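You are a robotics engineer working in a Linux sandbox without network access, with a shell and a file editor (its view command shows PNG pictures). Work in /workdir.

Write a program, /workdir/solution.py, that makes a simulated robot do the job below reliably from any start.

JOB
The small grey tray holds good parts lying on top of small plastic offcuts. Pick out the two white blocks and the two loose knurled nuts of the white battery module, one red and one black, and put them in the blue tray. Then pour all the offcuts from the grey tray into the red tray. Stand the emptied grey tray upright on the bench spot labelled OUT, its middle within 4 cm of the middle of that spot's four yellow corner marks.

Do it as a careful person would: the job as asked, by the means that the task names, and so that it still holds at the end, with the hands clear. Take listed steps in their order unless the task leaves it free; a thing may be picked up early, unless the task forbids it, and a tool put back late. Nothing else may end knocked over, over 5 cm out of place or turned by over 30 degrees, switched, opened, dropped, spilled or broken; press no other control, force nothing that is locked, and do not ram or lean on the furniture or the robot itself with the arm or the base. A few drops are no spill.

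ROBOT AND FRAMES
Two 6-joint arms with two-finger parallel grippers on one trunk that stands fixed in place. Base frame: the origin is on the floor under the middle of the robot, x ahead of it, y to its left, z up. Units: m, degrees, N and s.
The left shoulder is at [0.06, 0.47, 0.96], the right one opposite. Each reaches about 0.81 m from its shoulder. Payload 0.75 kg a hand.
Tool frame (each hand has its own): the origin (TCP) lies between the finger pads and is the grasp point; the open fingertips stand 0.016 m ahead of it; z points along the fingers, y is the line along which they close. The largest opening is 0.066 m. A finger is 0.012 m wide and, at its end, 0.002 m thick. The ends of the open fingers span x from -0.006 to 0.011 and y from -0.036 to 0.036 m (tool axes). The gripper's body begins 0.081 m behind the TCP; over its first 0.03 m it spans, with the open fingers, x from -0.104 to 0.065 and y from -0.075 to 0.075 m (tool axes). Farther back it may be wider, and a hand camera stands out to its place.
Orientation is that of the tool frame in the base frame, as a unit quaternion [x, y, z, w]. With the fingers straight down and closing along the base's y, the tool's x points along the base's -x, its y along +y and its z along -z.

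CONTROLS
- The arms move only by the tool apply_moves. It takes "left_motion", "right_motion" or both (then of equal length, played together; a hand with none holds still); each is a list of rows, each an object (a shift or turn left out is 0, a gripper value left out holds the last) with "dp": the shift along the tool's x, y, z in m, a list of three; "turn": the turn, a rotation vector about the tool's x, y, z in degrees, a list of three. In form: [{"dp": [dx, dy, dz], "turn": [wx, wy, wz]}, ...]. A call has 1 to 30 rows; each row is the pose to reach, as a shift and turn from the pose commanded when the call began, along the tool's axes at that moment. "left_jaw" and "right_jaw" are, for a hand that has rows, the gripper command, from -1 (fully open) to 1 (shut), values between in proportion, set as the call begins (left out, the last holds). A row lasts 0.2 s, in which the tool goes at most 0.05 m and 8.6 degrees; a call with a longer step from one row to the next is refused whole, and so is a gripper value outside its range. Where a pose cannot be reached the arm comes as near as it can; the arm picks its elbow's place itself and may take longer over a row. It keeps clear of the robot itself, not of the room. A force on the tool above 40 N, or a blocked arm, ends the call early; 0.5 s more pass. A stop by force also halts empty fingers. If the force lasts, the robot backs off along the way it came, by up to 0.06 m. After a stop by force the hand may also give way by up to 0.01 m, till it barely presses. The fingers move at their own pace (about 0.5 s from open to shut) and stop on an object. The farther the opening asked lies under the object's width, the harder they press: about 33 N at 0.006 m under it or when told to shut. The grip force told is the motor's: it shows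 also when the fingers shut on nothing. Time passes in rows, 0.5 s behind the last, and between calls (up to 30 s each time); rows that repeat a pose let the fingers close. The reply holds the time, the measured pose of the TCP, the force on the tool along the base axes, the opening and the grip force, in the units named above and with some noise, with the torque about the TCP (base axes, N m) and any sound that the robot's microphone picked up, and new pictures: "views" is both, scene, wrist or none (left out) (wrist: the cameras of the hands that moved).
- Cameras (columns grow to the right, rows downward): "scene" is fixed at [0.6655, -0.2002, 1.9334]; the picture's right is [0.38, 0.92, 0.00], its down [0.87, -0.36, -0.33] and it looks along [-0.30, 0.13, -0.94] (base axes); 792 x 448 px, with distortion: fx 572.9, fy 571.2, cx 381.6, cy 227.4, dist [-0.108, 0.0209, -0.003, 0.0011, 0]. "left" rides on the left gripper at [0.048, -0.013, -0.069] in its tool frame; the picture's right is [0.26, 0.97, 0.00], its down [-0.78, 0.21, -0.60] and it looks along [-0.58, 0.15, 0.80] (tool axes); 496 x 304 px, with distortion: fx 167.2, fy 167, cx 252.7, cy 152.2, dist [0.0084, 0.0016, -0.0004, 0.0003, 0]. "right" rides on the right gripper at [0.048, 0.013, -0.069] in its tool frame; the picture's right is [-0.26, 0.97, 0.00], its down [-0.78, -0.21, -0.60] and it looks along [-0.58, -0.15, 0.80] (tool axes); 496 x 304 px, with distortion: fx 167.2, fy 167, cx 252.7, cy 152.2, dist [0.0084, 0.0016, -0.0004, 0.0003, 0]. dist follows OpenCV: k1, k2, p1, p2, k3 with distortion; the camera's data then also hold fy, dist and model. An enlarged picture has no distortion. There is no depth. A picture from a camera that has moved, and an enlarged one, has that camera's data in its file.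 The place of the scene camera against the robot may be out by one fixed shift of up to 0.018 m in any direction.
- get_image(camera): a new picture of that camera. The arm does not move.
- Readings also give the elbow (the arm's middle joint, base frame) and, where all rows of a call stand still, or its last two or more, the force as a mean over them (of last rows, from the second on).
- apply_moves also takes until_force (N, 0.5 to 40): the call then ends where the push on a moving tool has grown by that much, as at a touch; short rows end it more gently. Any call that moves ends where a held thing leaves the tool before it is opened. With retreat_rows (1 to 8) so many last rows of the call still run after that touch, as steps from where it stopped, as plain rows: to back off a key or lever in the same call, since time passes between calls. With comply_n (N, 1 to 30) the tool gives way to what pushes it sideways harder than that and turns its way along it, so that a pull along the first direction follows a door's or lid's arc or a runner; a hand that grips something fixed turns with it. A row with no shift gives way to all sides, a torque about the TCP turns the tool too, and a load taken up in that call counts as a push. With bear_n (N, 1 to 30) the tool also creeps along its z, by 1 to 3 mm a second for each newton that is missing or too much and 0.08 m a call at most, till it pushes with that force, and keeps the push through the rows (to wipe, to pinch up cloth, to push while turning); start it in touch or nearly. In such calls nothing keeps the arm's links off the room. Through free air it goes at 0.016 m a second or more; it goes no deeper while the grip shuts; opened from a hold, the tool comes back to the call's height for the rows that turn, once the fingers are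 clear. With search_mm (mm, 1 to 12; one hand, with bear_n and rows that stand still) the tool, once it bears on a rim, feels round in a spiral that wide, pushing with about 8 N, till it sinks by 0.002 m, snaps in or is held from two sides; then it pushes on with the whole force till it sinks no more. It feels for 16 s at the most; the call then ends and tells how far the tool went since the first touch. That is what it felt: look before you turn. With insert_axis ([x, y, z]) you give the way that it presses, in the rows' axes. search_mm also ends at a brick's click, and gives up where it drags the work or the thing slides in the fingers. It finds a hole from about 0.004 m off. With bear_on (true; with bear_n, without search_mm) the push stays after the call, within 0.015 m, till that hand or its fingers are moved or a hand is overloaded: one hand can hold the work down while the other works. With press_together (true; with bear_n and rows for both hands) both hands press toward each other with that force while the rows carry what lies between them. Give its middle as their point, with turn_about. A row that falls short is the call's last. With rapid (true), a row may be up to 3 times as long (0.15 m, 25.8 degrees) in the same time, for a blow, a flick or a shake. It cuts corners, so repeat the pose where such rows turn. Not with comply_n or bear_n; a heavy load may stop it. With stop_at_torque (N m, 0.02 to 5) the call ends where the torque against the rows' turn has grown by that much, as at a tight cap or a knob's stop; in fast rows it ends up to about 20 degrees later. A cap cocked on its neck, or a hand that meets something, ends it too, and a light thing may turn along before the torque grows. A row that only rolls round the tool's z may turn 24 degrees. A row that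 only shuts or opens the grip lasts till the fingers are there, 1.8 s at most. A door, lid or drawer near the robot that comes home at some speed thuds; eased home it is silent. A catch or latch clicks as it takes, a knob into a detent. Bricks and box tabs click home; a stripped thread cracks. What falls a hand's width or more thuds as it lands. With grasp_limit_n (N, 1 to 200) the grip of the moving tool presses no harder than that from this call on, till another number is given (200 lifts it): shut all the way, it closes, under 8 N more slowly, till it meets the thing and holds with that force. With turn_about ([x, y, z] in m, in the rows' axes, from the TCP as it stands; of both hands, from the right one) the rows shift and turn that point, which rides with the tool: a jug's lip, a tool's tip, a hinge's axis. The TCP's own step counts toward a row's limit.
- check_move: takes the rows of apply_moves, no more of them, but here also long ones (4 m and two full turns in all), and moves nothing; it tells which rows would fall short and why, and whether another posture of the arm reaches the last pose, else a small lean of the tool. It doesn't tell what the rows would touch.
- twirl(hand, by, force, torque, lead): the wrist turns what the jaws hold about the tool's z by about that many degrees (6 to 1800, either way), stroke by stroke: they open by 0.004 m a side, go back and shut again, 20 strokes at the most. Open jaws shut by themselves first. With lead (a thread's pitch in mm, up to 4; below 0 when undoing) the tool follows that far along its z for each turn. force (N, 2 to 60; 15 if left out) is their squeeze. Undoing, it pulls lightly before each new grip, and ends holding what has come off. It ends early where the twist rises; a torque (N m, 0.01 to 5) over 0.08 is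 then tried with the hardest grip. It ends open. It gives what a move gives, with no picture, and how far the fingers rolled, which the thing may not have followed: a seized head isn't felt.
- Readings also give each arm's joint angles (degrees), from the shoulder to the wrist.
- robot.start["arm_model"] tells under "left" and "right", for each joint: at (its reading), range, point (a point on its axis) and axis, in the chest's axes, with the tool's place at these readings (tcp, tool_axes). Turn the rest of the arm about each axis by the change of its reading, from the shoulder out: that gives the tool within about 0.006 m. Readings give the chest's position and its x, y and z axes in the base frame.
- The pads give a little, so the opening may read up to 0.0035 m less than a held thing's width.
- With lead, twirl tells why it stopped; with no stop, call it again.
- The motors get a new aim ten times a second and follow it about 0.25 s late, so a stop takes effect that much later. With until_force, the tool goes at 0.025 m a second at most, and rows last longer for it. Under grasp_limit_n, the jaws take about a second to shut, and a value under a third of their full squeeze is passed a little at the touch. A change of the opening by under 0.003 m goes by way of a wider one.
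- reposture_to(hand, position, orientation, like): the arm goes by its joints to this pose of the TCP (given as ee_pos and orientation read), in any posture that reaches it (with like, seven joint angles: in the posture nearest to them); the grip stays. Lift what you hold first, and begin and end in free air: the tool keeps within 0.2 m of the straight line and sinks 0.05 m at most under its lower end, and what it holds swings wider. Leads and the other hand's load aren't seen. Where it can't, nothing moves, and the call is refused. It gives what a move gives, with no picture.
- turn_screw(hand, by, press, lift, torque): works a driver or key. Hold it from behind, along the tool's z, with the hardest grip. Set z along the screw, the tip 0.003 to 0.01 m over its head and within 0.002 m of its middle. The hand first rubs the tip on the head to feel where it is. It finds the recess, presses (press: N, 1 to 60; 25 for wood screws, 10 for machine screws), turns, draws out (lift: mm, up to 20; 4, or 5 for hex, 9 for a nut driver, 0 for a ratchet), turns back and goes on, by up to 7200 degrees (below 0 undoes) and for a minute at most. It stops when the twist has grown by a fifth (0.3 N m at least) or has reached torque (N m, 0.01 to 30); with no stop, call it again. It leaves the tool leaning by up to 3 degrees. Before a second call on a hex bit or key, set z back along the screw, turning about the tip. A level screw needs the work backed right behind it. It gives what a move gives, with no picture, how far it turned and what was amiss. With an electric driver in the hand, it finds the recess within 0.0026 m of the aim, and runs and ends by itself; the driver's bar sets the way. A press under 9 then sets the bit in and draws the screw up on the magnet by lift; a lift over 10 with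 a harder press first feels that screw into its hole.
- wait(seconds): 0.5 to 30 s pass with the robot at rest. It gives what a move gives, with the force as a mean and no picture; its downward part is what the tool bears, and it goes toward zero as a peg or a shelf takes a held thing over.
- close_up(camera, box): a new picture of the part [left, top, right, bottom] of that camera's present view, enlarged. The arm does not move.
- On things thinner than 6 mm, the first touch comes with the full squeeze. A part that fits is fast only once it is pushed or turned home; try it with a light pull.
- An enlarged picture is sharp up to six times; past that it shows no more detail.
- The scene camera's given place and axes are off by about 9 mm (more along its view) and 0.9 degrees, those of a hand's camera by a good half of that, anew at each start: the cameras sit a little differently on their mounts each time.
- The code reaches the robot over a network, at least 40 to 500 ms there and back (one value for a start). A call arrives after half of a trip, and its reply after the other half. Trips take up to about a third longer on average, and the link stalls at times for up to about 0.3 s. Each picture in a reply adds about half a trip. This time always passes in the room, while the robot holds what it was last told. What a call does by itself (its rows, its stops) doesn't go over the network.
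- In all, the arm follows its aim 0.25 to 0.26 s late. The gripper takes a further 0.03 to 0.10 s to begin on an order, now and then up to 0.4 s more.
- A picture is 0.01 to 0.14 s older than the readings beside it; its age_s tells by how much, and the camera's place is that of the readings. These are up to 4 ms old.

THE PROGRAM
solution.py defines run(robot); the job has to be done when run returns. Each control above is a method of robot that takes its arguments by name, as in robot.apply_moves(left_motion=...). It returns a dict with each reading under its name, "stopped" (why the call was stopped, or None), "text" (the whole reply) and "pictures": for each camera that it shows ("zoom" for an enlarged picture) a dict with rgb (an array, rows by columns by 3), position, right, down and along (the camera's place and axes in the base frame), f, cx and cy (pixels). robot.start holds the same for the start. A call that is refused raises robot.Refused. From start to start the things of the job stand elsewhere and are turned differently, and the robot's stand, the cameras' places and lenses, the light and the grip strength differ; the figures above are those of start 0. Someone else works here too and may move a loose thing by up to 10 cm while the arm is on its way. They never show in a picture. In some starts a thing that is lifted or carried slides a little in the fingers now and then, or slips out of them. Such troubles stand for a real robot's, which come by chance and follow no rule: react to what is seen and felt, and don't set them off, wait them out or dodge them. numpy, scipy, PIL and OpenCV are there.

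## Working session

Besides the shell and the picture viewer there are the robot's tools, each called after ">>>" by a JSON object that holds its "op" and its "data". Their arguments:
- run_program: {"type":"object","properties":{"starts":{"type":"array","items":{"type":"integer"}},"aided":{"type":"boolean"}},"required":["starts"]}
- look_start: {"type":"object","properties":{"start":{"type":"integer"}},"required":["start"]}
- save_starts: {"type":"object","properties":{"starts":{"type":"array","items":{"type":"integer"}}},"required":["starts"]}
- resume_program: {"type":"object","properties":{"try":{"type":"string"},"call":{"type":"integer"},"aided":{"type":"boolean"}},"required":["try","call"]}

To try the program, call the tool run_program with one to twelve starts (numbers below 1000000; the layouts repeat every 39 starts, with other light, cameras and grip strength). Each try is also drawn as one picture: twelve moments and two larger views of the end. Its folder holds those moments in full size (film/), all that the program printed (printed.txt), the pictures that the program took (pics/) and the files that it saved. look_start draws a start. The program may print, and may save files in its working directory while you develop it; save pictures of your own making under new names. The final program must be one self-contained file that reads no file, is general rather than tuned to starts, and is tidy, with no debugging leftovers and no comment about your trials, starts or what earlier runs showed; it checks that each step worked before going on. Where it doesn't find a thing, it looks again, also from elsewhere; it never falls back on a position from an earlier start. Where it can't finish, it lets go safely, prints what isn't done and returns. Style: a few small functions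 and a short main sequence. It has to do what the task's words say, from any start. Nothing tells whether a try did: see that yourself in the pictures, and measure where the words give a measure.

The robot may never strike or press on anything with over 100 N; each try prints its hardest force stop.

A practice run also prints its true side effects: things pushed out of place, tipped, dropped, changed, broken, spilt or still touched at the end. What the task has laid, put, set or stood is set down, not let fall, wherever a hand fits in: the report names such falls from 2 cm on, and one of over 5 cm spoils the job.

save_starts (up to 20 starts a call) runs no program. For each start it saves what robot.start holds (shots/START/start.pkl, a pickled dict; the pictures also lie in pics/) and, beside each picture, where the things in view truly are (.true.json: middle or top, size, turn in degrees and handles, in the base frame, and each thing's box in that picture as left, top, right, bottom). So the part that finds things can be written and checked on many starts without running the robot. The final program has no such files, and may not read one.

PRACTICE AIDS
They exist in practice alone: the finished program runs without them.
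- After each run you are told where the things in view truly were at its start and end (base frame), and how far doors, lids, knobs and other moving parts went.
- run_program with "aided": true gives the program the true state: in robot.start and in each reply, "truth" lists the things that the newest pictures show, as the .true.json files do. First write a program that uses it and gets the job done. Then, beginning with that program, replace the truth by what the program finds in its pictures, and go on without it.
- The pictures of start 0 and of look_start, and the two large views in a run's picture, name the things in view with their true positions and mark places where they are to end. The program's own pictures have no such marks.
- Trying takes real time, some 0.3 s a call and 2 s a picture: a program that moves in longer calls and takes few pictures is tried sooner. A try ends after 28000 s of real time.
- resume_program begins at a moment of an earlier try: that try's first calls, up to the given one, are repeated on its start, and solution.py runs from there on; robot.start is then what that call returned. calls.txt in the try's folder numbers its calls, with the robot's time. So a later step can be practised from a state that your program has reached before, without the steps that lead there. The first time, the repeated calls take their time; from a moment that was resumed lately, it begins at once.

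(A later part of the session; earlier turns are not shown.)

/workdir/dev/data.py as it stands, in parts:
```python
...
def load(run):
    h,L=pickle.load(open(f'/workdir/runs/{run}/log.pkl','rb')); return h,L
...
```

>>> {"op": "run_program", "data": {"starts": [40,49,51,52,53,54]}}

```text
start 40: the program ran to its end; ended at 166 s after 120 calls; force stops 0; side effects: none; picture: runs/016_start40/film.png
truly, at the start (base frame, m): spacer block middle [0.42, 0.066, 0.9], turned 90.0 degrees; busbar tray top [0.439, -0.156, 0.884], turned 168.0 degrees; spacer block middle [0.42, 0.135, 0.898], turned 89.0 degrees; knurled terminal nut middle [0.436, 0.098, 0.894], turned 89.0 degrees; knurled terminal nut middle [0.404, 0.099, 0.894], turned 92.0 degrees; scrap tray middle [0.42, 0.1, 0.9], turned 90.0 degrees; reject tray middle [0.423, 0.409, 0.9], turned 91.0 degrees; plastic offcut middle [0.435, 0.075, 0.887], turned 90.0 degrees; plastic offcut middle [0.435, 0.12, 0.887], turned 110.0 degrees; plastic offcut middle [0.405, 0.075, 0.887], turned 130.0 degrees; plastic offcut middle [0.405, 0.12, 0.887], turned 150.0 degrees; outfeed spot top [0.64, 0.13, 0.88], turned 90.0 degrees; sponge middle [0.6, -0.375, 0.896]; knurled terminal nut middle [0.604, 0.4, 0.946], turned -87.0 degrees; busbar tray middle [0.439, -0.156, 0.89], turned 168.0 degrees
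truly, at the end (base frame, m): spacer block middle [0.45, -0.116, 0.894], turned 124.0 degrees; busbar tray top [0.439, -0.156, 0.884], turned 168.0 degrees; spacer block middle [0.42, -0.181, 0.893], turned 119.0 degrees; knurled terminal nut middle [0.366, -0.142, 0.891], turned 27.0 degrees; knurled terminal nut middle [0.376, -0.1, 0.891], turned 30.0 degrees; scrap tray middle [0.649, 0.129, 0.9], turned 89.0 degrees; reject tray middle [0.423, 0.409, 0.9], turned 91.0 degrees; plastic offcut middle [0.423, 0.308, 0.887], turned -94.0 degrees; plastic offcut middle [0.439, 0.35, 0.887], turned -132.0 degrees; plastic offcut middle [0.49, 0.366, 0.887], turned -113.0 degrees; plastic offcut middle [0.412, 0.291, 0.887], turned 153.0 degrees; outfeed spot top [0.64, 0.13, 0.88], turned 90.0 degrees; knurled terminal nut middle [0.596, 0.54, 0.946], turned -87.0 degrees; battery module middle [0.6, 0.47, 0.913], turned -87.0 degrees
truly, parts that move: test button slides from 0 (shut) to 3 (open) mm: -0 at the start, -0 to -0 on the way, -0 at the end; probe switch turns from 0 (shut) to 90 (open) degrees: 0 at the start, 0 to 0 on the way, 0 at the end; emergency stop button slides from 0 (shut) to 8 (open) mm: 0 at the start, 0 to 0 on the way, 0 at the end; test range dial turns from 0 (shut) to 90 (open) degrees: 0 at the start, 0 to 0 on the way, 0 at the end
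calls 120 clock 166.2

start 49: the program ran to its end; ended at 253 s after 142 calls; force stops 2, the hardest at 40 N; side effects: none; picture: runs/016_start49/film.png
truly, at the start (base frame, m): spacer block middle [0.42, 0.066, 0.9], turned 90.0 degrees; busbar tray top [0.46, -0.16, 0.884], turned -67.0 degrees; spacer block middle [0.42, 0.135, 0.898], turned 89.0 degrees; knurled terminal nut middle [0.436, 0.098, 0.894], turned 89.0 degrees; knurled terminal nut middle [0.404, 0.099, 0.894], turned 92.0 degrees; scrap tray middle [0.42, 0.1, 0.9], turned 90.0 degrees; reject tray middle [0.422, 0.38, 0.9], turned -93.0 degrees; plastic offcut middle [0.435, 0.075, 0.887], turned 90.0 degrees; plastic offcut middle [0.435, 0.12, 0.887], turned 110.0 degrees; plastic offcut middle [0.405, 0.075, 0.887], turned 130.0 degrees; plastic offcut middle [0.405, 0.12, 0.887], turned 150.0 degrees; outfeed spot top [0.64, 0.13, 0.88], turned 90.0 degrees; sponge middle [0.6, -0.375, 0.896]; knurled terminal nut middle [0.604, 0.4, 0.946], turned -87.0 degrees; busbar tray middle [0.46, -0.16, 0.89], turned -67.0 degrees
truly, at the end (base frame, m): spacer block middle [0.468, -0.1, 0.894], turned 123.0 degrees; busbar tray top [0.46, -0.16, 0.884], turned -67.0 degrees; spacer block middle [0.447, -0.143, 0.893], turned 123.0 degrees; knurled terminal nut middle [0.405, -0.117, 0.891], turned 38.0 degrees; knurled terminal nut middle [0.428, -0.087, 0.891], turned 31.0 degrees; scrap tray middle [0.638, 0.133, 0.9], turned 90.0 degrees; reject tray middle [0.422, 0.38, 0.9], turned -94.0 degrees; plastic offcut middle [0.409, 0.432, 0.887], turned 72.0 degrees; plastic offcut middle [0.486, 0.36, 0.887], turned 16.0 degrees; plastic offcut middle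 [0.507, 0.501, 0.895], turned -148.0 degrees; plastic offcut middle [0.442, 0.486, 0.887], turned 67.0 degrees; outfeed spot top [0.64, 0.13, 0.88], turned 90.0 degrees; knurled terminal nut middle [0.596, 0.54, 0.946], turned -87.0 degrees
truly, parts that move: test button slides from 0 (shut) to 3 (open) mm: -0 at the start, -0 to -0 on the way, -0 at the end; probe switch turns from 0 (shut) to 90 (open) degrees: 0 at the start, 0 to 0 on the way, 0 at the end; emergency stop button slides from 0 (shut) to 8 (open) mm: 0 at the start, 0 to 0 on the way, 0 at the end; right clamp arm turns from 0 (shut) to 85 (open) degrees: 0 at the start, 0 to 0 on the way, 0 at the end; test range dial turns from 0 (shut) to 90 (open) degrees: 0 at the start, 0 to 0 on the way, 0 at the end
Setback: a move was stopped: stopped in row 2 (left hand): the force on the tool passed its limit at 40 N (the readings are from after the stop); the commanded pose is now the measured one
Setback: a move was stopped: stopped in row 4 (left hand): the force on the tool passed its limit at 40 N (the readings are from after the stop); the commanded pose is now the measured one
calls 142 clock 252.6

start 51: the program ran to its end; ended at 163 s after 116 calls; force stops 0; side effects: none; picture: runs/016_start51/film.png
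truly, at the start (base frame, m): spacer block middle [0.37, 0.116, 0.9], turned 90.0 degrees; busbar tray top [0.323, -0.13, 0.884], turned -70.0 degrees; spacer block middle [0.37, 0.185, 0.898], turned 89.0 degrees; knurled terminal nut middle [0.386, 0.148, 0.894], turned 89.0 degrees; knurled terminal nut middle [0.354, 0.149, 0.894], turned 92.0 degrees; scrap tray middle [0.37, 0.15, 0.9], turned 90.0 degrees; reject tray middle [0.332, 0.436, 0.9], turned -80.0 degrees; plastic offcut middle [0.385, 0.125, 0.887], turned 90.0 degrees; plastic offcut middle [0.385, 0.17, 0.887], turned 110.0 degrees; plastic offcut middle [0.355, 0.125, 0.887], turned 130.0 degrees; plastic offcut middle [0.355, 0.17, 0.887], turned 150.0 degrees; outfeed spot top [0.59, 0.18, 0.88], turned 90.0 degrees; sponge middle [0.55, -0.325, 0.896]; knurled terminal nut middle [0.554, 0.45, 0.946], turned -87.0 degrees; busbar tray middle [0.323, -0.13, 0.89], turned -70.0 degrees; battery module middle [0.55, 0.52, 0.913], turned -87.0 degrees
truly, at the end (base frame, m): spacer block middle [0.341, -0.07, 0.894], turned 118.0 degrees; busbar tray top [0.323, -0.13, 0.884], turned -70.0 degrees; spacer block middle [0.303, -0.1, 0.893], turned 111.0 degrees; knurled terminal nut middle [0.268, -0.068, 0.891], turned 24.0 degrees; knurled terminal nut middle [0.305, -0.041, 0.891], turned 27.0 degrees; scrap tray middle [0.589, 0.175, 0.9], turned 90.0 degrees; reject tray middle [0.332, 0.436, 0.9], turned -80.0 degrees; plastic offcut middle [0.343, 0.364, 0.89], turned -96.0 degrees; plastic offcut middle [0.362, 0.376, 0.887], turned -44.0 degrees; plastic offcut middle [0.317, 0.388, 0.891], turned 177.0 degrees; plastic offcut middle [0.358, 0.352, 0.887], turned 90.0 degrees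; outfeed spot top [0.59, 0.18, 0.88], turned 90.0 degrees; knurled terminal nut middle [0.546, 0.59, 0.946], turned -87.0 degrees; battery module middle [0.55, 0.52, 0.913], turned -87.0 degrees; knurled terminal nut middle [0.554, 0.45, 0.946], turned -87.0 degrees
truly, parts that move: test button slides from 0 (shut) to 3 (open) mm: -0 at the start, -0 to -0 on the way, -0 at the end; emergency stop button slides from 0 (shut) to 8 (open) mm: 0 at the start, 0 to 0 on the way, 0 at the end; probe switch turns from 0 (shut) to 90 (open) degrees: 0 at the start, 0 to 0 on the way, 0 at the end; test range dial turns from 0 (shut) to 90 (open) degrees: 0 at the start, 0 to 0 on the way, 0 at the end
calls 116 clock 163.1

start 52: the program ran to its end; ended at 182 s after 115 calls; force stops 0; side effects: none; picture: runs/016_start52/film.png
truly, at the start (base frame, m): spacer block middle [0.42, 0.066, 0.9], turned 90.0 degrees; busbar tray top [0.386, -0.188, 0.884], turned -163.0 degrees; spacer block middle [0.42, 0.135, 0.898], turned 89.0 degrees; knurled terminal nut middle [0.436, 0.098, 0.894], turned 89.0 degrees; knurled terminal nut middle [0.404, 0.099, 0.894], turned 92.0 degrees; scrap tray middle [0.42, 0.1, 0.9], turned 90.0 degrees; reject tray middle [0.412, 0.331, 0.9], turned -77.0 degrees; plastic offcut middle [0.435, 0.075, 0.887], turned 90.0 degrees; plastic offcut middle [0.435, 0.12, 0.887], turned 110.0 degrees; plastic offcut middle [0.405, 0.075, 0.887], turned 130.0 degrees; plastic offcut middle [0.405, 0.12, 0.887], turned 150.0 degrees; outfeed spot top [0.64, 0.13, 0.88], turned 90.0 degrees; busbar tray middle [0.386, -0.188, 0.89], turned -163.0 degrees; sponge middle [0.6, -0.375, 0.896]; knurled terminal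 nut middle [0.604, 0.4, 0.946], turned -87.0 degrees
truly, at the end (base frame, m): spacer block middle [0.437, -0.128, 0.894], turned 122.0 degrees; busbar tray top [0.387, -0.189, 0.884], turned -163.0 degrees; spacer block middle [0.405, -0.163, 0.893], turned 119.0 degrees; knurled terminal nut middle [0.355, -0.159, 0.891], turned 30.0 degrees; knurled terminal nut middle [0.314, -0.18, 0.891], turned 30.0 degrees; scrap tray middle [0.641, 0.136, 0.9], turned 80.0 degrees; reject tray middle [0.412, 0.331, 0.9], turned -77.0 degrees; plastic offcut middle [0.39, 0.346, 0.887], turned 60.0 degrees; plastic offcut middle [0.45, 0.375, 0.887], turned -54.0 degrees; plastic offcut middle [0.409, 0.392, 0.887], turned 45.0 degrees; plastic offcut middle [0.382, 0.379, 0.891], turned 36.0 degrees; outfeed spot top [0.64, 0.13, 0.88], turned 90.0 degrees; knurled terminal nut middle [0.596, 0.54, 0.946], turned -87.0 degrees
truly, parts that move: test button slides from 0 (shut) to 3 (open) mm: -0 at the start, -0 to -0 on the way, -0 at the end; probe switch turns from 0 (shut) to 90 (open) degrees: 0 at the start, 0 to 0 on the way, 0 at the end; emergency stop button slides from 0 (shut) to 8 (open) mm: 0 at the start, 0 to 0 on the way, 0 at the end; test range dial turns from 0 (shut) to 90 (open) degrees: 0 at the start, 0 to 0 on the way, 0 at the end; right clamp arm turns from 0 (shut) to 85 (open) degrees: 0 at the start, 0 to 0 on the way, 0 at the end
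calls 115 clock 182.1

start 53: the program ran to its end; ended at 351 s after 198 calls; force stops 1, the hardest at 40 N; side effects: module/black nut tipped; picture: runs/016_start53/film.png
truly, at the start (base frame, m): spacer block middle [0.42, 0.066, 0.9], turned 90.0 degrees; busbar tray top [0.414, -0.179, 0.884], turned 124.0 degrees; spacer block middle [0.42, 0.135, 0.898], turned 89.0 degrees; knurled terminal nut middle [0.436, 0.098, 0.894], turned 89.0 degrees; knurled terminal nut middle [0.404, 0.099, 0.894], turned 92.0 degrees; scrap tray middle [0.42, 0.1, 0.9], turned 90.0 degrees; reject tray middle [0.445, 0.418, 0.9], turned -92.0 degrees; plastic offcut middle [0.435, 0.075, 0.887], turned 90.0 degrees; plastic offcut middle [0.435, 0.12, 0.887], turned 110.0 degrees; plastic offcut middle [0.405, 0.075, 0.887], turned 130.0 degrees; plastic offcut middle [0.405, 0.12, 0.887], turned 150.0 degrees; outfeed spot top [0.64, 0.13, 0.88], turned 90.0 degrees; sponge middle [0.6, -0.375, 0.896]; busbar tray middle [0.414, -0.179, 0.89], turned 124.0 degrees; knurled terminal nut middle [0.604, 0.4, 0.946], turned -87.0 degrees
truly, at the end (base frame, m): spacer block middle [0.418, -0.128, 0.894], turned 123.0 degrees; busbar tray top [0.414, -0.179, 0.884], turned 124.0 degrees; spacer block middle [0.39, -0.17, 0.893], turned 119.0 degrees; knurled terminal nut middle [0.368, -0.118, 0.891], turned 34.0 degrees; knurled terminal nut middle [0.446, 0.481, 0.896], turned -11.0 degrees; scrap tray middle [0.633, 0.138, 0.9], turned 90.0 degrees; reject tray middle [0.445, 0.418, 0.9], turned -92.0 degrees; plastic offcut middle [0.468, 0.43, 0.887], turned 175.0 degrees; plastic offcut middle [0.506, 0.51, 0.887], turned -136.0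 degrees; plastic offcut middle [0.38, 0.515, 0.887], turned -135.0 degrees; outfeed spot top [0.64, 0.13, 0.88], turned 90.0 degrees; knurled terminal nut middle [0.596, 0.54, 0.946], turned -87.0 degrees
truly, parts that move: test button slides from 0 (shut) to 3 (open) mm: -0 at the start, -0 to -0 on the way, -0 at the end; probe switch turns from 0 (shut) to 90 (open) degrees: 0 at the start, 0 to 0 on the way, 0 at the end; emergency stop button slides from 0 (shut) to 8 (open) mm: 0 at the start, 0 to 0 on the way, 0 at the end; test range dial turns from 0 (shut) to 90 (open) degrees: 0 at the start, 0 to 0 on the way, 0 at the end; tester power switch turns from 0 (shut) to 90 (open) degrees: 90 at the start, 90 to 90 on the way, 90 at the end; right clamp arm turns from 0 (shut) to 85 (open) degrees: 0 at the start, 0 to 0 on the way, 0 at the end
Setback: a move was stopped: stopped in row 4 (left hand): the force on the tool passed its limit at 40 N (the readings are from after the stop); the commanded pose is now the measured one
Setback: the black nut has slipped out
Setback: the black nut is not where it was seen
Setback: the black nut is not where it was seen
Setback: no black nut is found where the fingers can take it
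Setback: the black nut is not where it was seen
Setback: the fingers have not closed on the black nut
Setback: no black nut is found where the fingers can take it
Setback: the black nut is not where it was seen
Not done: not all good parts are seen in the blue tray
calls 198 clock 350.7

start 54: the program ran to its end; ended at 164 s after 114 calls; force stops 0; side effects: none; picture: runs/016_start54/film.png
truly, at the start (base frame, m): spacer block middle [0.47, 0.116, 0.9], turned 90.0 degrees; busbar tray top [0.45, -0.133, 0.884], turned 96.0 degrees; spacer block middle [0.47, 0.185, 0.898], turned 89.0 degrees; knurled terminal nut middle [0.486, 0.148, 0.894], turned 89.0 degrees; knurled terminal nut middle [0.454, 0.149, 0.894], turned 92.0 degrees; scrap tray middle [0.47, 0.15, 0.9], turned 90.0 degrees; reject tray middle [0.433, 0.423, 0.9], turned -63.0 degrees; plastic offcut middle [0.485, 0.125, 0.887], turned 90.0 degrees; plastic offcut middle [0.485, 0.17, 0.887], turned 110.0 degrees; plastic offcut middle [0.455, 0.125, 0.887], turned 130.0 degrees; plastic offcut middle [0.455, 0.17, 0.887], turned 150.0 degrees; outfeed spot top [0.69, 0.18, 0.88], turned 90.0 degrees
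truly, at the end (base frame, m): spacer block middle [0.481, -0.065, 0.894], turned 130.0 degrees; busbar tray top [0.45, -0.133, 0.884], turned 96.0 degrees; spacer block middle [0.445, -0.093, 0.893], turned 123.0 degrees; knurled terminal nut middle [0.442, -0.051, 0.891], turned 44.0 degrees; knurled terminal nut middle [0.405, -0.066, 0.891], turned 41.0 degrees; scrap tray middle [0.693, 0.172, 0.9], turned 91.0 degrees; reject tray middle [0.433, 0.423, 0.9], turned -63.0 degrees; plastic offcut middle [0.442, 0.478, 0.887], turned 46.0 degrees; plastic offcut middle [0.342, 0.452, 0.895], turned -159.0 degrees; plastic offcut middle [0.492, 0.426, 0.887], turned 96.0 degrees; plastic offcut middle [0.437, 0.419, 0.887], turned -13.0 degrees; outfeed spot top [0.69, 0.18, 0.88], turned 90.0 degrees; knurled terminal nut middle [0.646, 0.59, 0.946], turned -87.0 degrees
truly, parts that move: test button slides from 0 (shut) to 3 (open) mm: -0 at the start, -0 to -0 on the way, -0 at the end; probe switch turns from 0 (shut) to 90 (open) degrees: 0 at the start, 0 to 0 on the way, 0 at the end; emergency stop button slides from 0 (shut) to 8 (open) mm: 0 at the start, 0 to 0 on the way, 0 at the end; test range dial turns from 0 (shut) to 90 (open) degrees: 0 at the start, 0 to 0 on the way, 0 at the end; right clamp arm turns from 0 (shut) to 85 (open) degrees: 0 at the start, 0 to 0 on the way, 0 at the end
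calls 114 clock 163.7
```

```bash
cd /workdir && grep -B3 -A1 "play TROUBLE" runs/016_start49/log.txt | cut -c1-115; python - <<'E'
import pickle,numpy as np
for n in (49,53):
    st,L=pickle.load(open(f'/workdir/runs/016_start{n}/log.pkl','rb'))
    for i,(nm,k,o) in enumerate(L):
        if o.get('stopped'): print(n,i+1,np.round(o['left_ee_pos'],3),o['left_ft_force'],o['left_joint angles'],len(k['left_motion']),np.round(k['left_motion'][3]['dp'],3), o['text'][-300:] if n==53 else '')
E
sed -n '/^#6[0-9] /,/^#125 /p' runs/016_start53/log.txt | grep -v -E "let_go|move TROUBLE|fit_tray blue|find_parts (block|red)" | cut -c1-112 | sed 's/err.*F\[/F[/' | head -70
```

```text
#40 68s move [ 438.7 -133.8  947.3] h-58 t40 err [-0.2  0.5 -2.3] [ 0.4  0.2 -0. ] F[-15  29  -4] w25.0 
#41 68s fit_tray blue[ 460.  -164.2]112 off [ 2.4 -0.3 -0.  -6.4  0.9  0.8] 
#43 71s jump [ 438.3 -134.3  934.2] h-58 t40 err [-0.8  0.3 -3.1] [0.1 0.2 0. ] F[-16  30  -3] 
#43 play TROUBLE a move was stopped: stopped in row 2 (left hand): the force on the tool passed its limit at 40 N (
#43 move TROUBLE a move was stopped: stopped in row 2 (left hand): the force on the tool passed its limit at 40 N (
--
#68 116s move [ 438.8 -132.   945.5] h-58 t40 err [ 0.6 -0.4 -8.8] [-0.2  0.2  0.2] F[-18  31  -3] w36.0 
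#68 116s let_go  
#70 118s jump [ 430.3 -126.2  957.3] h-53 t38 err [-0.4 -0.3 -2.3] [0.1 0.3 0. ] F[-16  30  -5] 
#70 play TROUBLE a move was stopped: stopped in row 4 (left hand): the force on the tool passed its limit at 40 N (
#70 move TROUBLE a move was stopped: stopped in row 4 (left hand): the force on the tool passed its limit at 40 N (
#60 101s move [438.7  96.2 951.8] h-2 t20 F[ 15 -19   2] w37.1 
#61 101s fit_tray grey[423.9 101.2]87 off [-0.4 -0.6  0.3 -0.  -2.4 -0.1] 
#62 103s move [440.   98.2 914.9] h-2 t20 F[ 2 -3  6] w37.1 
#63 105s move [440.   98.2 907.9] h-2 t20 F[ 6 -8 11] w37.1 
#64 106s grip 0.0 -> 25.0 [441.3  98.8 909.6] h-2 t20 
#65 107s move [441.3  98.8 960.6] h-2 t20 F[ 0  1 -9] w25.0 
#65 107s plan_drop [ 367.5 -119.8  910.2] h-63 t30 
#66 110s move [ 367.5 -119.8  940.3] h-63 t30 F[-15  28  -5] w25.0 
#68 112s move [ 369.8 -120.1  917.2] h-62 t30 F[  6 -12   4] w25.0 
#69 113s move [ 369.8 -120.1  910.2] h-62 t30 F[  5 -10  -3] w25.0 
#70 115s grip 36.0 -> 35.8 [ 369.2 -119.1  910.4] h-63 t30 
#71 116s move [ 369.2 -119.1  945.9] h-63 t30 F[-1  2 -8] w35.8 
#72 121s move [ 381.3  -55.4 1059.9] h-119 t35 F[ 12 -19   2] w65.9 
#76 129s move [426.4 101.1 980. ] h-3 t0 F[ 3 -5  5] w65.9 
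#77 129s fit_tray grey[423.3  98. ]88 off [-0.5 -0.3  0.2 -0.  -2.2 -0.2] 
#78 129s fit_tray grey[422.7  98.2]88 off [-0.5 -0.3  0.2 -0.  -2.1 -0.1] 
#78 129s find_parts black nut[406.6  96.1]0 
#78 129s plan_grasp [409.9  96.  907.5] h-2 t0 o37 
#79 132s move [409.9  96.  950. ] h-2 t0 F[ 20 -21   3] w37.1 
#80 132s fit_tray grey[423.9  97.6]88 off [-0.5 -0.4  0.2  0.  -2.2 -0.2] 
#80 132s find_parts black nut[407.3  95.4]0 
#81 134s move [410.6  95.3 914.5] h-2 t0 F[ 4 -3  7] w37.1 
#82 136s move [410.6  95.3 907.5] h-2 t0 F[ 7 -8 13] w36.8 
#83 137s grip 0.0 -> 24.0 [410.3  94.1 907.1] h-3 t0 
#84 play TROUBLE the black nut has slipped out
#85 140s grip 11.0 -> 10.9 [411.7  95.3 962.1] h-3 t0 
#86 141s move [411.7  95.3 967.1] h-3 t0 F[ 3 -3 -6] w10.9 
#88 148s move [ 373.6  -61.2 1061.9] h-99 t30 F[-15  26 -12] w65.9 
#92 156s move [426.  99. 980.] h33 t0 F[ 4 -4  4] w65.9 
#93 156s fit_tray grey[424.4  97.9]87 off [-0.5 -0.4  0.1  0.1 -2.4  0.1] 
#94 156s fit_tray grey[424.3  97.7]87 off [-0.5 -0.3  0.1  0.2 -2.4  0.1] 
#94 156s find_parts black nut[401.9 132.7]0 
#94 156s plan_grasp [401.9 131.5 907.9] h-93 t10 o37 
#96 164s move [401.9 131.5 951.2] h-93 t10 F[ 16 -16   2] w37.1 
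#97 164s fit_tray grey[424.  96.]88 off [-0.6 -0.4  0.2  0.6 -2.4 -0.1] 
#98 165s move [402.  132.9 961.4] h-92 t10 F[-1  0 -9] w37.1 
#99 170s move [ 332.4  -86.4 1063.3] h-20 t30 F[-13  27 -11] w65.9 
#102 174s move [426.   94.5 980. ] h-37 t0 F[ 2 -3  5] w65.9 
#103 174s fit_tray grey[426.3  96. ]88 off [-0.6 -0.3  0.2  0.4 -2.6 -0.7] 
#104 174s fit_tray grey[425.1  97.1]88 off [-0.6 -0.3  0.2  0.4 -2.3 -0.8] 
#104 174s find_parts black nut[433.5  77.5]0 
#104 174s plan_grasp [432.5  77.8 907.9] h-17 t20 o34 
#105 178s move [432.5  77.8 951.8] h-17 t20 F[ 16 -19   1] w33.9 
#106 178s fit_tray grey[426.   98.6]89 off [-0.7 -0.3  0.   0.5 -2.4 -0.8] 
#107 179s move [432.2  76.9 961.8] h-17 t20 F[ 1  2 -9] w33.9 
#109 187s move [ 381.1  -58.  1059.9] h-120 t35 F[-15  23 -10] w65.9 
#113 195s move [428.5  98.5 980. ] h-1 t0 F[ 2 -3  6] w65.9 
#114 195s fit_tray grey[424.6  98.2]88 off [-0.7 -0.3  0.   0.5 -2.1 -0.8] 
#115 195s fit_tray grey[423.9  98.4]88 off [-0.7 -0.2  0.1  0.4 -2.1 -0.7] 
#116 198s move [ 391.5  114.  1081.5] h-47 t0 F[ -1   2 -10] w65.9 
#118 200s move [ 406.5  116.1 1081.5] h-46 t0 F[-21  20 -16] w65.9 
#120 204s move [ 356.6  -75.7 1042.1] h-61 t30 F[-12  23  -6] w65.9 
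#121 204s find_parts black nut[ 594.5 -378.1]0 black nut[ 266.8 -263.7]0 
#121 204s plan_grasp None 
#121 204s plan_grasp None 
#122 206s move [ 358.1  -76.4 1046.1] h-61 t30 F[-15  27 -10] w65.9 
#123 209s move [ 375.   -60.6 1061.8] h-98 t30 F[ -2   1 -10] w65.9 Traceback (most recent call last):
  File "<stdin>", line 5, in <module>
IndexError: list index out of range
```

```bash
cd /workdir; wc -l dev/main.py; sed -n 1,420p dev/main.py
```

```text
1125 dev/main.py
"""Sort the good parts into the blue tray, pour the offcuts into the red one, stand the grey one on OUT.

Lengths are in metres, angles in degrees, poses are 4 x 4 matrices in the base frame.
"""
from collections import Counter
from itertools import product

import cv2
import numpy as np
from scipy.spatial.transform import Rotation

BENCH, FLOOR, WALL = 0.88, 0.884, 0.003
CLUTTER_TOP = BENCH + 0.08
UP = np.array([0.0, 0.0, 1.0])
SIZES = {"grey": (0.12, 0.075, 0.04), "blue": (0.22, 0.15, 0.02), "red": (0.28, 0.17, 0.04),
         "block": (0.036, 0.026, 0.02), "red nut": (0.023, 0.023, 0.014),
         "black nut": (0.023, 0.023, 0.014)}
VIEW_FROM = {"grey": 0.175, "blue": 0.3, "red": 0.35}
GOOD_PARTS = Counter({"block": 2, "red nut": 1, "black nut": 1})
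# The least contrast that a part shows in the grey tray, in the blue one and on the bench.
CONTRASTS = {"block": (0.65, 0.65, 0.1), "red nut": (0.3, 0.25, 0.25), "black nut": (None, 0.4, 0.35)}

UPPER_ARM, FOREARM, HAND, ELBOW_BEND, JAW = 0.3059, 0.3, 0.2, 11.25, 0.066
# The joint ranges in use; the wrist's bend is kept away from straight.
LIMITS = np.array([[-165, -96, 30, -165, 20, -165], [165, 62, 164, 165, 118, 165]])
SLACK = np.array([[4, 3, 6, 4, 8, 4], [4, 3, 6, 4, 3, 4]])
# How far friction and weight leave each joint from its aim after it has moved down or up its range.
LAG = np.array([[0.15, 2.5, 1.0, 0.1, 0.1, 0.25], [-0.15, 0.25, 0.15, -0.1, -0.35, -0.2]])
# Outer points of the hand behind the fingers, in the tool frame: camera, rail, bracket and wrist.
BODY = np.array([(x, y * side, z) for side in (-1, -0.5, 0, 0.5, 1) for x, y, z in (
    (0.05, 0.03, -0.064), (0.066, 0.03, -0.08), (0.066, 0.03, -0.095), (0.066, 0.03, -0.11),
    (0.025, 0.075, -0.075), (-0.025, 0.075, -0.075), (0.025, 0.075, -0.11), (-0.025, 0.075, -0.11),
    (-0.104, 0.045, -0.09), (-0.13, 0.045, -0.115), (-0.12, 0.045, -0.15),
    (0.045, 0.045, -0.2), (-0.045, 0.045, -0.2), (0.045, 0.045, -0.24), (-0.045, 0.045, -0.24))])
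PAD = np.array([0.0033, 0.0, 0.016])
PINCH_OPENING, RELEASE = 0.018, 0.011


class Trouble(Exception):
    """A step did not work out."""


# ---------------------------------------------------------------- geometry

def turn(axis, angle):
    return cv2.Rodrigues(np.radians(angle) * np.asarray(axis, float))[0]


def spin(angle):
    return turn(UP, angle)


def pitch(angle):
    return turn((0, 1, 0), angle)


def aim(heading, tilt=0, roll=0):
    """Tool axes with the fingers tilted from straight down towards a heading."""
    return spin(heading) @ pitch(180 - tilt) @ spin(roll)


def bearing(vector):
    return np.degrees(np.arctan2(vector[1], vector[0]))


def apart(a, b):
    """The distance between places, seen from above."""
    return np.linalg.norm((a - b)[..., :2], axis=-1)


def wrap(angle, period=360):
    return (angle + period / 2) % period - period / 2


def pose(place, axes):
    return np.vstack([np.column_stack([axes, place]), [0, 0, 0, 1]])


def raised(frame, height):
    return pose(frame[:3, 3] + UP * height, frame[:3, :3])


def moved(frame, points):
    return points @ frame[:3, :3].T + frame[:3, 3]


def difference(a, b):
    """The shift and turn from pose a to pose b, along a's axes."""
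    step = np.linalg.inv(a) @ b
    return step[:3, 3], Rotation.from_matrix(step[:3, :3]).as_rotvec(degrees=True)


def straight(poses, step, angle):
    """Evenly spaced poses along straight lines through the given ones, without the first."""
    path = []
    for a, b in zip(poses, poses[1:]):
        shift, twist = difference(a, b)
        count = int(max(np.linalg.norm(shift) / step, np.linalg.norm(twist) / angle)) + 1
        path += [a @ pose(shift * s, turn(twist, s)) for s in np.arange(1, count + 1) / count]
    return path


def finger_point(side, opening, back, front, outer):
    """A corner of a finger's cross-section, this far back from its tip."""
    return (0.0081 + 0.209 * back if front else -0.0015 - 0.363 * back,
            side * (opening / 2 + (0.0027 + 0.411 * back if outer else 0.1 * back)), 0.016 - back)


def fingers(opening, sides=(1, -1)):
    return np.array([finger_point(side, opening, back, front, outer) for side, back, front, outer
                     in product(sides, np.arange(0, 0.062, 0.003), (0, 1), (0, 1))])


class Box:
    """A tray or a part."""

    def __init__(self, kind, place, yaw, foot=BENCH):
        self.kind, self.size, self.yaw = kind, SIZES[kind], yaw
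        self.place = np.array([place[0], place[1], foot])
        self.frame = pose(self.place, spin(yaw))
        self.top = foot + self.size[2]
        self.name = kind if kind in GOOD_PARTS else f"{kind} tray"

    def outside(self, points):
        """How far points lie outside the box, seen from above; negative inside."""
        local = np.abs((points - self.place) @ self.frame[:3, :2]) - np.divide(self.size[:2], 2)
        return local.max(-1) if "nut" not in self.kind else \
            np.linalg.norm((points - self.place)[..., :2], axis=-1) - self.size[0] / 2

    def hull(self):
        """Points on its outer surface, with rounded corners and edges, in its own frame."""
        (length, width, height), radius = self.size, 0.005
        rings = ((0.0015, height), (0.0004, height - 0.0004), (0, height - 0.0015), (0, 0.0015), (0.0015, 0))
        return np.array([(a * (length / 2 - radius + (radius - inset) * np.cos(angle)),
                          b * (width / 2 - radius + (radius - inset) * np.sin(angle)), z)
                         for a, b, angle, (inset, z)
                         in product((1, -1), (1, -1), np.radians([0, 30, 60, 90]), rings)])

    def corners(self):
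        points = np.array(list(product((-0.5, 0, 0.5), (-0.5, 0, 0.5), (0, 1))))
        points[points[:, :2].all(1), :2] *= 0.71 if "nut" in self.kind else 1
        return points * self.size


# ---------------------------------------------------------------- pictures

def sample(image, pixels):
    flat = pixels.reshape(len(pixels), -1, 2).astype("f4")
    values = cv2.remap(image, flat[..., 0], flat[..., 1], cv2.INTER_LINEAR, borderValue=(np.nan,) * 4)
    return values.reshape(pixels.shape[:-1] + image.shape[2:])


def grid(centre, half, step, z):
    xs, ys = [c + step * np.arange(-round(h / step), round(h / step) + 1)
              for c, h in zip(centre, np.broadcast_to(half, 2))]
    return np.stack(np.meshgrid(xs, ys, [z], indexing="ij"), -1)[:, :, 0]


def disc(width):
    return cv2.getStructuringElement(cv2.MORPH_ELLIPSE, (width, width))


def camera_of(picture):
    return pose(picture["position"], np.transpose([picture[k] for k in ("right", "down", "along")]))


class View:
    """A picture, as white-balanced logarithms of its colours, and the pose of its camera."""

    def __init__(self, picture, camera):
        self.picture, self.camera = picture, camera
        self.log = np.log(cv2.GaussianBlur(picture["rgb"].astype("f4"), (0, 0), 0.8) + 8)
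        tints = (self.log - self.log.mean(2, keepdims=True))[::4, ::4].reshape(-1, 3)
        neutral = (abs(tints).max(1) < 0.2) & (self.log[::4, ::4, 1].ravel() > 4)
        self.log -= np.median(tints[neutral], 0) if neutral.any() else 0

    def pixels(self, points, camera=None):
        camera, lens = self.camera if camera is None else camera, self.picture
        ray = (points - camera[:3, 3]) @ camera[:3, :3]
        x, y = np.moveaxis(ray[..., :2] / np.maximum(ray[..., 2:], 1e-3), -1, 0)
        k1, k2, p1, p2, k3 = lens.get("dist", np.zeros(5))
        r = np.minimum(x * x + y * y, 4)
        gain = 1 + r * (k1 + r * (k2 + r * k3))
        u = x * gain + 2 * p1 * x * y + p2 * (r + 2 * x * x)
        v = y * gain + p1 * (r + 2 * y * y) + 2 * p2 * x * y
        return np.stack([lens["cx"] + lens["f"] * u, lens["cy"] + lens.get("fy", lens["f"]) * v], -1)

    def at(self, image, points):
        return sample(image, self.pixels(points))

    def hide(self, points, margin=7):
        """Blank out what the hull of these points covers."""
        mask = np.zeros(self.log.shape[:2], "u1")
        cv2.fillConvexPoly(mask, cv2.convexHull(self.pixels(points).clip(-9e3, 9e3).astype("i4")), 1)
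        self.log[cv2.dilate(mask, disc(margin)) > 0] = np.nan

    def cue(self, name):
        """An image that is high where the named colour is."""
        r, g, b = np.moveaxis(self.log, 2, 0)
        red, olive, dark = r - np.maximum(g, b), 0.3 * r + 0.7 * g - b, -self.log.max(2)
        olive = np.where((red > 0.25) | (b - r > 0.3), np.nan, olive)
        return {"red": red.clip(0, 0.8) * 2, "blue": np.minimum(b - r, 2 * (b - g) + 0.1).clip(0, 0.6) * 3,
                "grey": olive * 12 + dark * 1.2, "yellow": np.minimum(r, g) - b, "dark": dark, "olive": olive,
                "block": self.log.min(2), "red nut": red.clip(0, 0.17) * 3.5,
                "black nut": np.where(np.ptp(self.log, axis=2) > 0.5, -6, dark)}[name]

    def zoom_box(self, points):
        pixels, (rows, columns) = self.pixels(points), self.log.shape[:2]
        low = pixels.min(0).clip(0, (columns - 40, rows - 40))
        return [int(v) for v in (*low, *pixels.max(0).clip(low + 39, (columns - 1, rows - 1)))]


def side_contrasts(view, kind, centre, half, step, yaws):
    """For each yaw, side and place on a grid: how well the picture shows that side of a tray there."""
    size, cue = SIZES[kind], view.cue(kind)
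    pad = int(np.hypot(*size[:2]) / 2 / step) + 4
    places = grid(centre, half, step, BENCH)
    around = grid(centre, np.add(half, pad * step), step, BENCH)
    planes = [view.at(cue, around + UP * z) for z in (0, size[2])]

    def shifted(plane, shift):
        i, j = np.round(shift[:2] / step).astype(int) + pad
        return plane[i:i + places.shape[0], j:j + places.shape[1]]

    def contrast(yaw, side):
        out, along = spin(yaw + 90 * side).T[:2]
        depth, length = size[side % 2] / 2, size[1 - side % 2]
        spots = out * depth + np.outer(np.linspace(-0.42, 0.42, 5) * length, along)
        foot, rim = [np.mean([np.nan_to_num(shifted(plane, spot - 1.4 * step * out)
                                            - shifted(plane, spot + 1.4 * step * out)).clip(-1, 1)
                              for spot in spots], 0) for plane in planes]
        return np.where((view.camera[:3, 3] - places) @ out > depth, foot, rim)

    return np.array([[contrast(yaw, side) for side in range(4)] for yaw in yaws])


def find_tray(view, kind, centre, half, yaw=90, bonus=None):
    """The tray whose outline suits the view best, or None."""
    step = 0.004 if kind == "grey" else 0.006
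    places, yaws = grid(centre, half, step, BENCH), yaw + np.arange(-90, 90, 5)
    sides = side_contrasts(view, kind, centre, half, step, yaws)
    score = (sides.sum(1) + sides.min(1)) / 5
    ranked = score + (bonus(places) if bonus else 0)
    best = np.unravel_index(ranked.argmax(), score.shape)
    return Box(kind, places[best[1:]], yaws[best[0]]) if score[best] > 0.3 else None


def red_speck_near(view, places):
    """A small bonus for places near a red thing of a nut's size."""
    red = np.nan_to_num(view.at(view.cue("red"), places + UP * 0.02))
    specks = cv2.morphologyEx(cv2.morphologyEx(red, cv2.MORPH_OPEN, disc(3)), cv2.MORPH_TOPHAT, disc(11))
    return 0.25 * cv2.dilate(specks.clip(0, 1), disc(23))


def find_spot(view, centre, half):
    """The middle of the four yellow corner marks that have the word OUT before them, or None."""
    places = grid(centre, np.add(half, (0.09, 0.13)), 0.002, BENCH)
    yellow, dark = [view.at(view.cue(name), places) for name in ("yellow", "dark")]
    yellow, dark = [cv2.morphologyEx(np.nan_to_num(image, nan=np.nanmedian(image)), cv2.MORPH_TOPHAT, disc(9))
                    for image in (yellow, dark)]
    marks, word = np.zeros((2, 91, 131), "f4")
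    for a, b in product((1, -1), (1, -1)):
        cv2.polylines(marks, [np.array([(56, 18), (56, 28), (46, 28)]) * (a, b) + (65, 45)], False, 1, 2)
    letters = np.zeros((60, 160), "u1")
    cv2.putText(letters, "OUT", (0, 55), cv2.FONT_HERSHEY_SIMPLEX, 2.5, 255, 10)
    x, y, w, h = cv2.boundingRect(letters)
    word[7:14, 55:75] = cv2.resize(letters[y:y + h, x:x + w], (20, 7), interpolation=cv2.INTER_AREA)[::-1, ::-1]
    word = cv2.GaussianBlur(word, (0, 0), 0.8)[3:18, 45:85]
    reading = cv2.dilate(cv2.matchTemplate(dark, word, cv2.TM_CCOEFF_NORMED), disc(7))
    corners = cv2.matchTemplate(yellow.clip(0, 0.25) / 0.25, marks / marks.sum(), cv2.TM_CCORR)
    reading = reading[3:, 45:][:corners.shape[0], :corners.shape[1]]
    i, j = np.unravel_index((corners.clip(0, 0.3) + 0.3 * corners + reading).argmax(), corners.shape)
    return places[i + 45, j + 65] if corners[i, j] > 0.12 and reading[i, j] > 0.45 else None


def slopes_of(image):
    """The gradient of an image as complex numbers, per pixel."""
    return np.nan_to_num(cv2.Sobel(image, -1, 1, 0) + 1j * cv2.Sobel(image, -1, 0, 1)) / 8


def roundness(image, radius):
    """For each pixel, how well the image's edges follow a circle around it."""
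    slopes, steps = slopes_of(image), np.arange(-radius - 3, radius + 4)
    edges, spokes = slopes ** 2 / (abs(slopes) ** 2 + 0.02 ** 2), steps + 1j * steps[:, None]
    ring = np.exp(-0.5 * ((abs(spokes) - radius) / 0.7) ** 2)
    ring = ring / ring.sum() * np.exp(2j * np.angle(spokes))
    return cv2.filter2D(edges.real, -1, ring.real) + cv2.filter2D(edges.imag, -1, ring.imag)


def inside_view(view, image, places, tray):
    """The image at these places, blank where they are outside the tray or behind its walls."""
    values, eye = view.at(image, places), view.camera[:3, 3]
    if tray:
        mouth = eye + (places - eye) * (tray.top - eye[2]) / (places[0, 0, 2] - eye[2])
        values[(tray.outside(mouth) > -WALL - 0.001) | (tray.outside(places) > -WALL)] = np.nan
    return values


def find_round_nut(view, centre, half, tray):
    """The black nut in the grey tray, whose colour it shares, by the round edge of its top."""
    places = grid(centre, half, 0.0007, FLOOR + 0.015)
    dark, red = [inside_view(view, view.cue(name), places, tray) for name in ("dark", "red nut")]
    score = roundness(dark, 16) * (cv2.blur(np.nan_to_num(red, nan=1), (15, 15)) < 0.33)
    best = np.unravel_index(score.argmax(), score.shape)
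    return [Box("black nut", places[best], 0, FLOOR + 0.003)] if score[best] > 0.55 else []


def find_parts(view, kind, centre, half, tray=None):
    """The parts of one kind near a place, inside the tray if one is given: nuts by outline, blocks by top."""
    block, in_grey = kind == "block", tray is not None and tray.kind == "grey"
    if in_grey and kind == "black nut":
        return find_round_nut(view, centre, half, tray)
    foot = BENCH if tray is None else FLOOR + in_grey * (0.005 if block else 0.003)
    places = grid(centre, half, 0.001, foot + SIZES[kind][2] * (1 if block else 0.5))
    cue = inside_view(view, view.cue(kind), places, tray)
    if np.isnan(cue).all():
        return []
    cue = (cue - np.nanmedian(view.at(view.cue("dark"), places) if kind == "black nut" else cue)).clip(-0.3)
    sharpness = cv2.dilate(abs(slopes_of(cue)), disc(5))
    cue = cv2.morphologyEx(cv2.GaussianBlur(np.nan_to_num(cue), (0, 0), 1), cv2.MORPH_CLOSE, disc(7 if block else 3))
    if tray is None:
        cue = cv2.morphologyEx(cue, cv2.MORPH_TOPHAT, np.ones((47, 47), "u1"))
    cores = cv2.morphologyEx(cue, cv2.MORPH_OPEN, disc(17 if block else 11))
    peaks = cv2.dilate(cores, np.ones((41, 41), "u1"))
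    least = CONTRASTS[kind][0 if in_grey else 1 if tray else 2]
    mask = cores > np.maximum(least, np.maximum(0.6 * peaks, (peaks - 0.16) * block))
    parts = []
    for outline in cv2.findContours(mask.astype("u1"), cv2.RETR_EXTERNAL, cv2.CHAIN_APPROX_NONE)[0]:
        blob, (_, (across, along), angle) = cv2.moments(outline), cv2.minAreaRect(outline)
        sharp = np.percentile(sharpness[outline[:, 0, 1], outline[:, 0, 0]], 50) > 0.045
        if sharp and 0.4 < blob["m00"] * 1e-6 / np.prod(SIZES[kind][:2]) < 2.2:
            place = places[0, 0, :2] + np.array([blob["m01"], blob["m10"]]) / blob["m00"] * 0.001
            strength = blob["m00"] * peaks[tuple(outline[0, 0, ::-1])]
            parts.append((strength, Box(kind, place, -angle + 90 * (across > along), foot)))
    return [part for _, part in sorted(parts, key=lambda part: -part[0])]


def is_littered(view, tray):
    """Whether a tray's floor shows a small thing: sharp edges that run two ways close together."""
    floor = inside_view(view, view.cue("dark"), grid(tray.place, 0.07, 0.001, FLOOR + 0.003), tray)
    slopes = slopes_of(floor) * cv2.erode(np.isfinite(floor).astype("u1"), disc(13))
    edges = np.exp(2j * np.angle(slopes)) * (abs(slopes) > 0.05)
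    count, *directions = [cv2.boxFilter(a, -1, (25, 25), normalize=False) for a in (abs(edges), edges.real, edges.imag)]
    return (count - np.hypot(*directions)).max() > 50


def edge_offsets(image, segments, reach):
    """Across each segment, where the image falls most steeply: normals, distances and strengths."""
    along = segments[:, 1] - segments[:, 0]
    normals = along[:, ::-1] * (1, -1) / (np.linalg.norm(along, axis=1, keepdims=True) + 1e-9)
    span = max(1, round(reach / 2)) + 1
    steps = np.arange(-3 * reach - span, 3 * reach + span + 1) / 2
    points = (segments[:, 0, None, None] + np.linspace(0.1, 0.9, 5)[:, None, None] * along[:, None, None]
              + steps[:, None] * normals[:, None, None])
    profile = sample(image, points).mean(1)
    fall, steps = np.nan_to_num(profile[:, :-2 * span] - profile[:, 2 * span:]), steps[span:-span]
    peak = (fall * np.exp(-0.5 * (steps / reach) ** 2))[:, 1:-1].argmax(1) + 1
    a, b, c = [fall[np.arange(len(peak)), peak + k] for k in (-1, 0, 1)]
    fine = np.clip(0.25 * (a - c) / np.minimum(a - 2 * b + c, -1e-6), -0.5, 0.5)
    seen = np.isfinite(profile[:, len(steps) // 2:][:, :2 * span + 1]).all(1)
    return normals, steps[peak] + fine, np.where(seen, b, np.nan)


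def fit_edges(image, model, start, information, reaches, least):
    """Adjust a model's parameters till its edges lie on the image's.

    model(x) gives a function from parameters near x to segments in pixels. Returns the parameters,
    their information matrix, and which segments matched and which were in view.
    """
    x = np.array(start, float)
    for reach in reaches:
        edges = model(x)
        middles = edges(x).mean(1)
        normals, offsets, strength = edge_offsets(image, edges(x), reach)
        slopes = np.transpose([((edges(x + nudge).mean(1) - middles) * normals).sum(1) * 1e5
                               for nudge in np.eye(len(x)) * 1e-5])
        trust = np.where(strength > least, np.minimum(strength / least / 2, 1), 0) ** 2
        change = np.zeros(len(x))
        for _ in range(4):
            weights = trust / (max(0.5, reach / 4) ** 2 + (offsets - slopes @ change) ** 2)
            total = slopes.T @ (weights[:, None] * slopes) + information
            change = np.linalg.solve(total, slopes.T @ (weights * offsets) - information @ (x - start))
        x += change
    matched = (trust > 0) & (abs(offsets - slopes @ change) < 0.7 * reach)
    return x, total, matched, np.isfinite(strength)


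def silhouette(points, eye, count=80):
    """Segments in space along the outline of a convex body as an eye sees it."""
    gaze = points.mean(0) - eye
    rays = (points - eye) @ aim(bearing(gaze), np.degrees(np.arctan2(np.hypot(*gaze[:2]), -gaze[2])))
    flat = (rays[:, :2] / rays[:, 2:]).astype("f4")
    ring = cv2.convexHull(flat, returnPoints=False)[:, 0]
    ring = np.r_[ring, ring[0]]
    way = np.r_[0, np.linalg.norm(np.diff(flat[ring], axis=0), axis=1).cumsum()]
    weighted = np.c_[points[ring], np.ones(len(ring))] / rays[ring, 2:]
    spread = np.transpose([np.interp(np.linspace(0, way[-1], count + 1), way, c) for c in weighted.T])
    spread = spread[:, :3] / spread[:, 3:]
    return np.stack([spread[:-1], spread[1:]], 1)


def fit_mount(view, opening):
    """The hand camera's pose in the tool frame, from the fingers' outline in its view."""
    segments = []
    for side in (1, -1):
        corner = lambda *which: finger_point(side, opening, *which)
        for line in (np.linspace(corner(0.035, 1, 1), corner(0.002, 1, 1), 7),
                     np.linspace(corner(0, 1, 0), corner(0, 0, 0), 5)[1:4],
                     np.linspace(corner(0.002, 0, 0), corner(0.035, 0, 0), 7)):
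            segments.append(np.stack([line[:-1], line[1:]][::-side], 1))
    segments, dark = np.concatenate(segments), view.cue("dark")
    shifts = np.array(list(product(np.arange(-0.018, 0.0181, 0.0015), repeat=3)))
    ends = view.pixels(segments - shifts[:, None, None])
    out = (ends[:, :, 1] - ends[:, :, 0])[..., ::-1] * (1, -1)
    out *= 3 / np.linalg.norm(out, axis=-1, keepdims=True)
    score = np.nan_to_num(sample(dark, ends.mean(2) - out) - sample(dark, ends.mean(2) + out)).clip(-0.5, 0.7)
    mount = lambda x: pose(view.camera[:3, 3] + x[:3], turn(x[3:], 1) @ view.camera[:3, :3])
    x, _, matched, _ = fit_edges(dark, lambda _: lambda x: view.pixels(segments, mount(x)),
                                 np.r_[shifts[score.mean(1).argmax()], 0, 0, 0],
                                 np.diag(np.repeat([0.02, 0.5], 3) ** -2.0), (5, 3, 2, 2, 2), 0.08)
```

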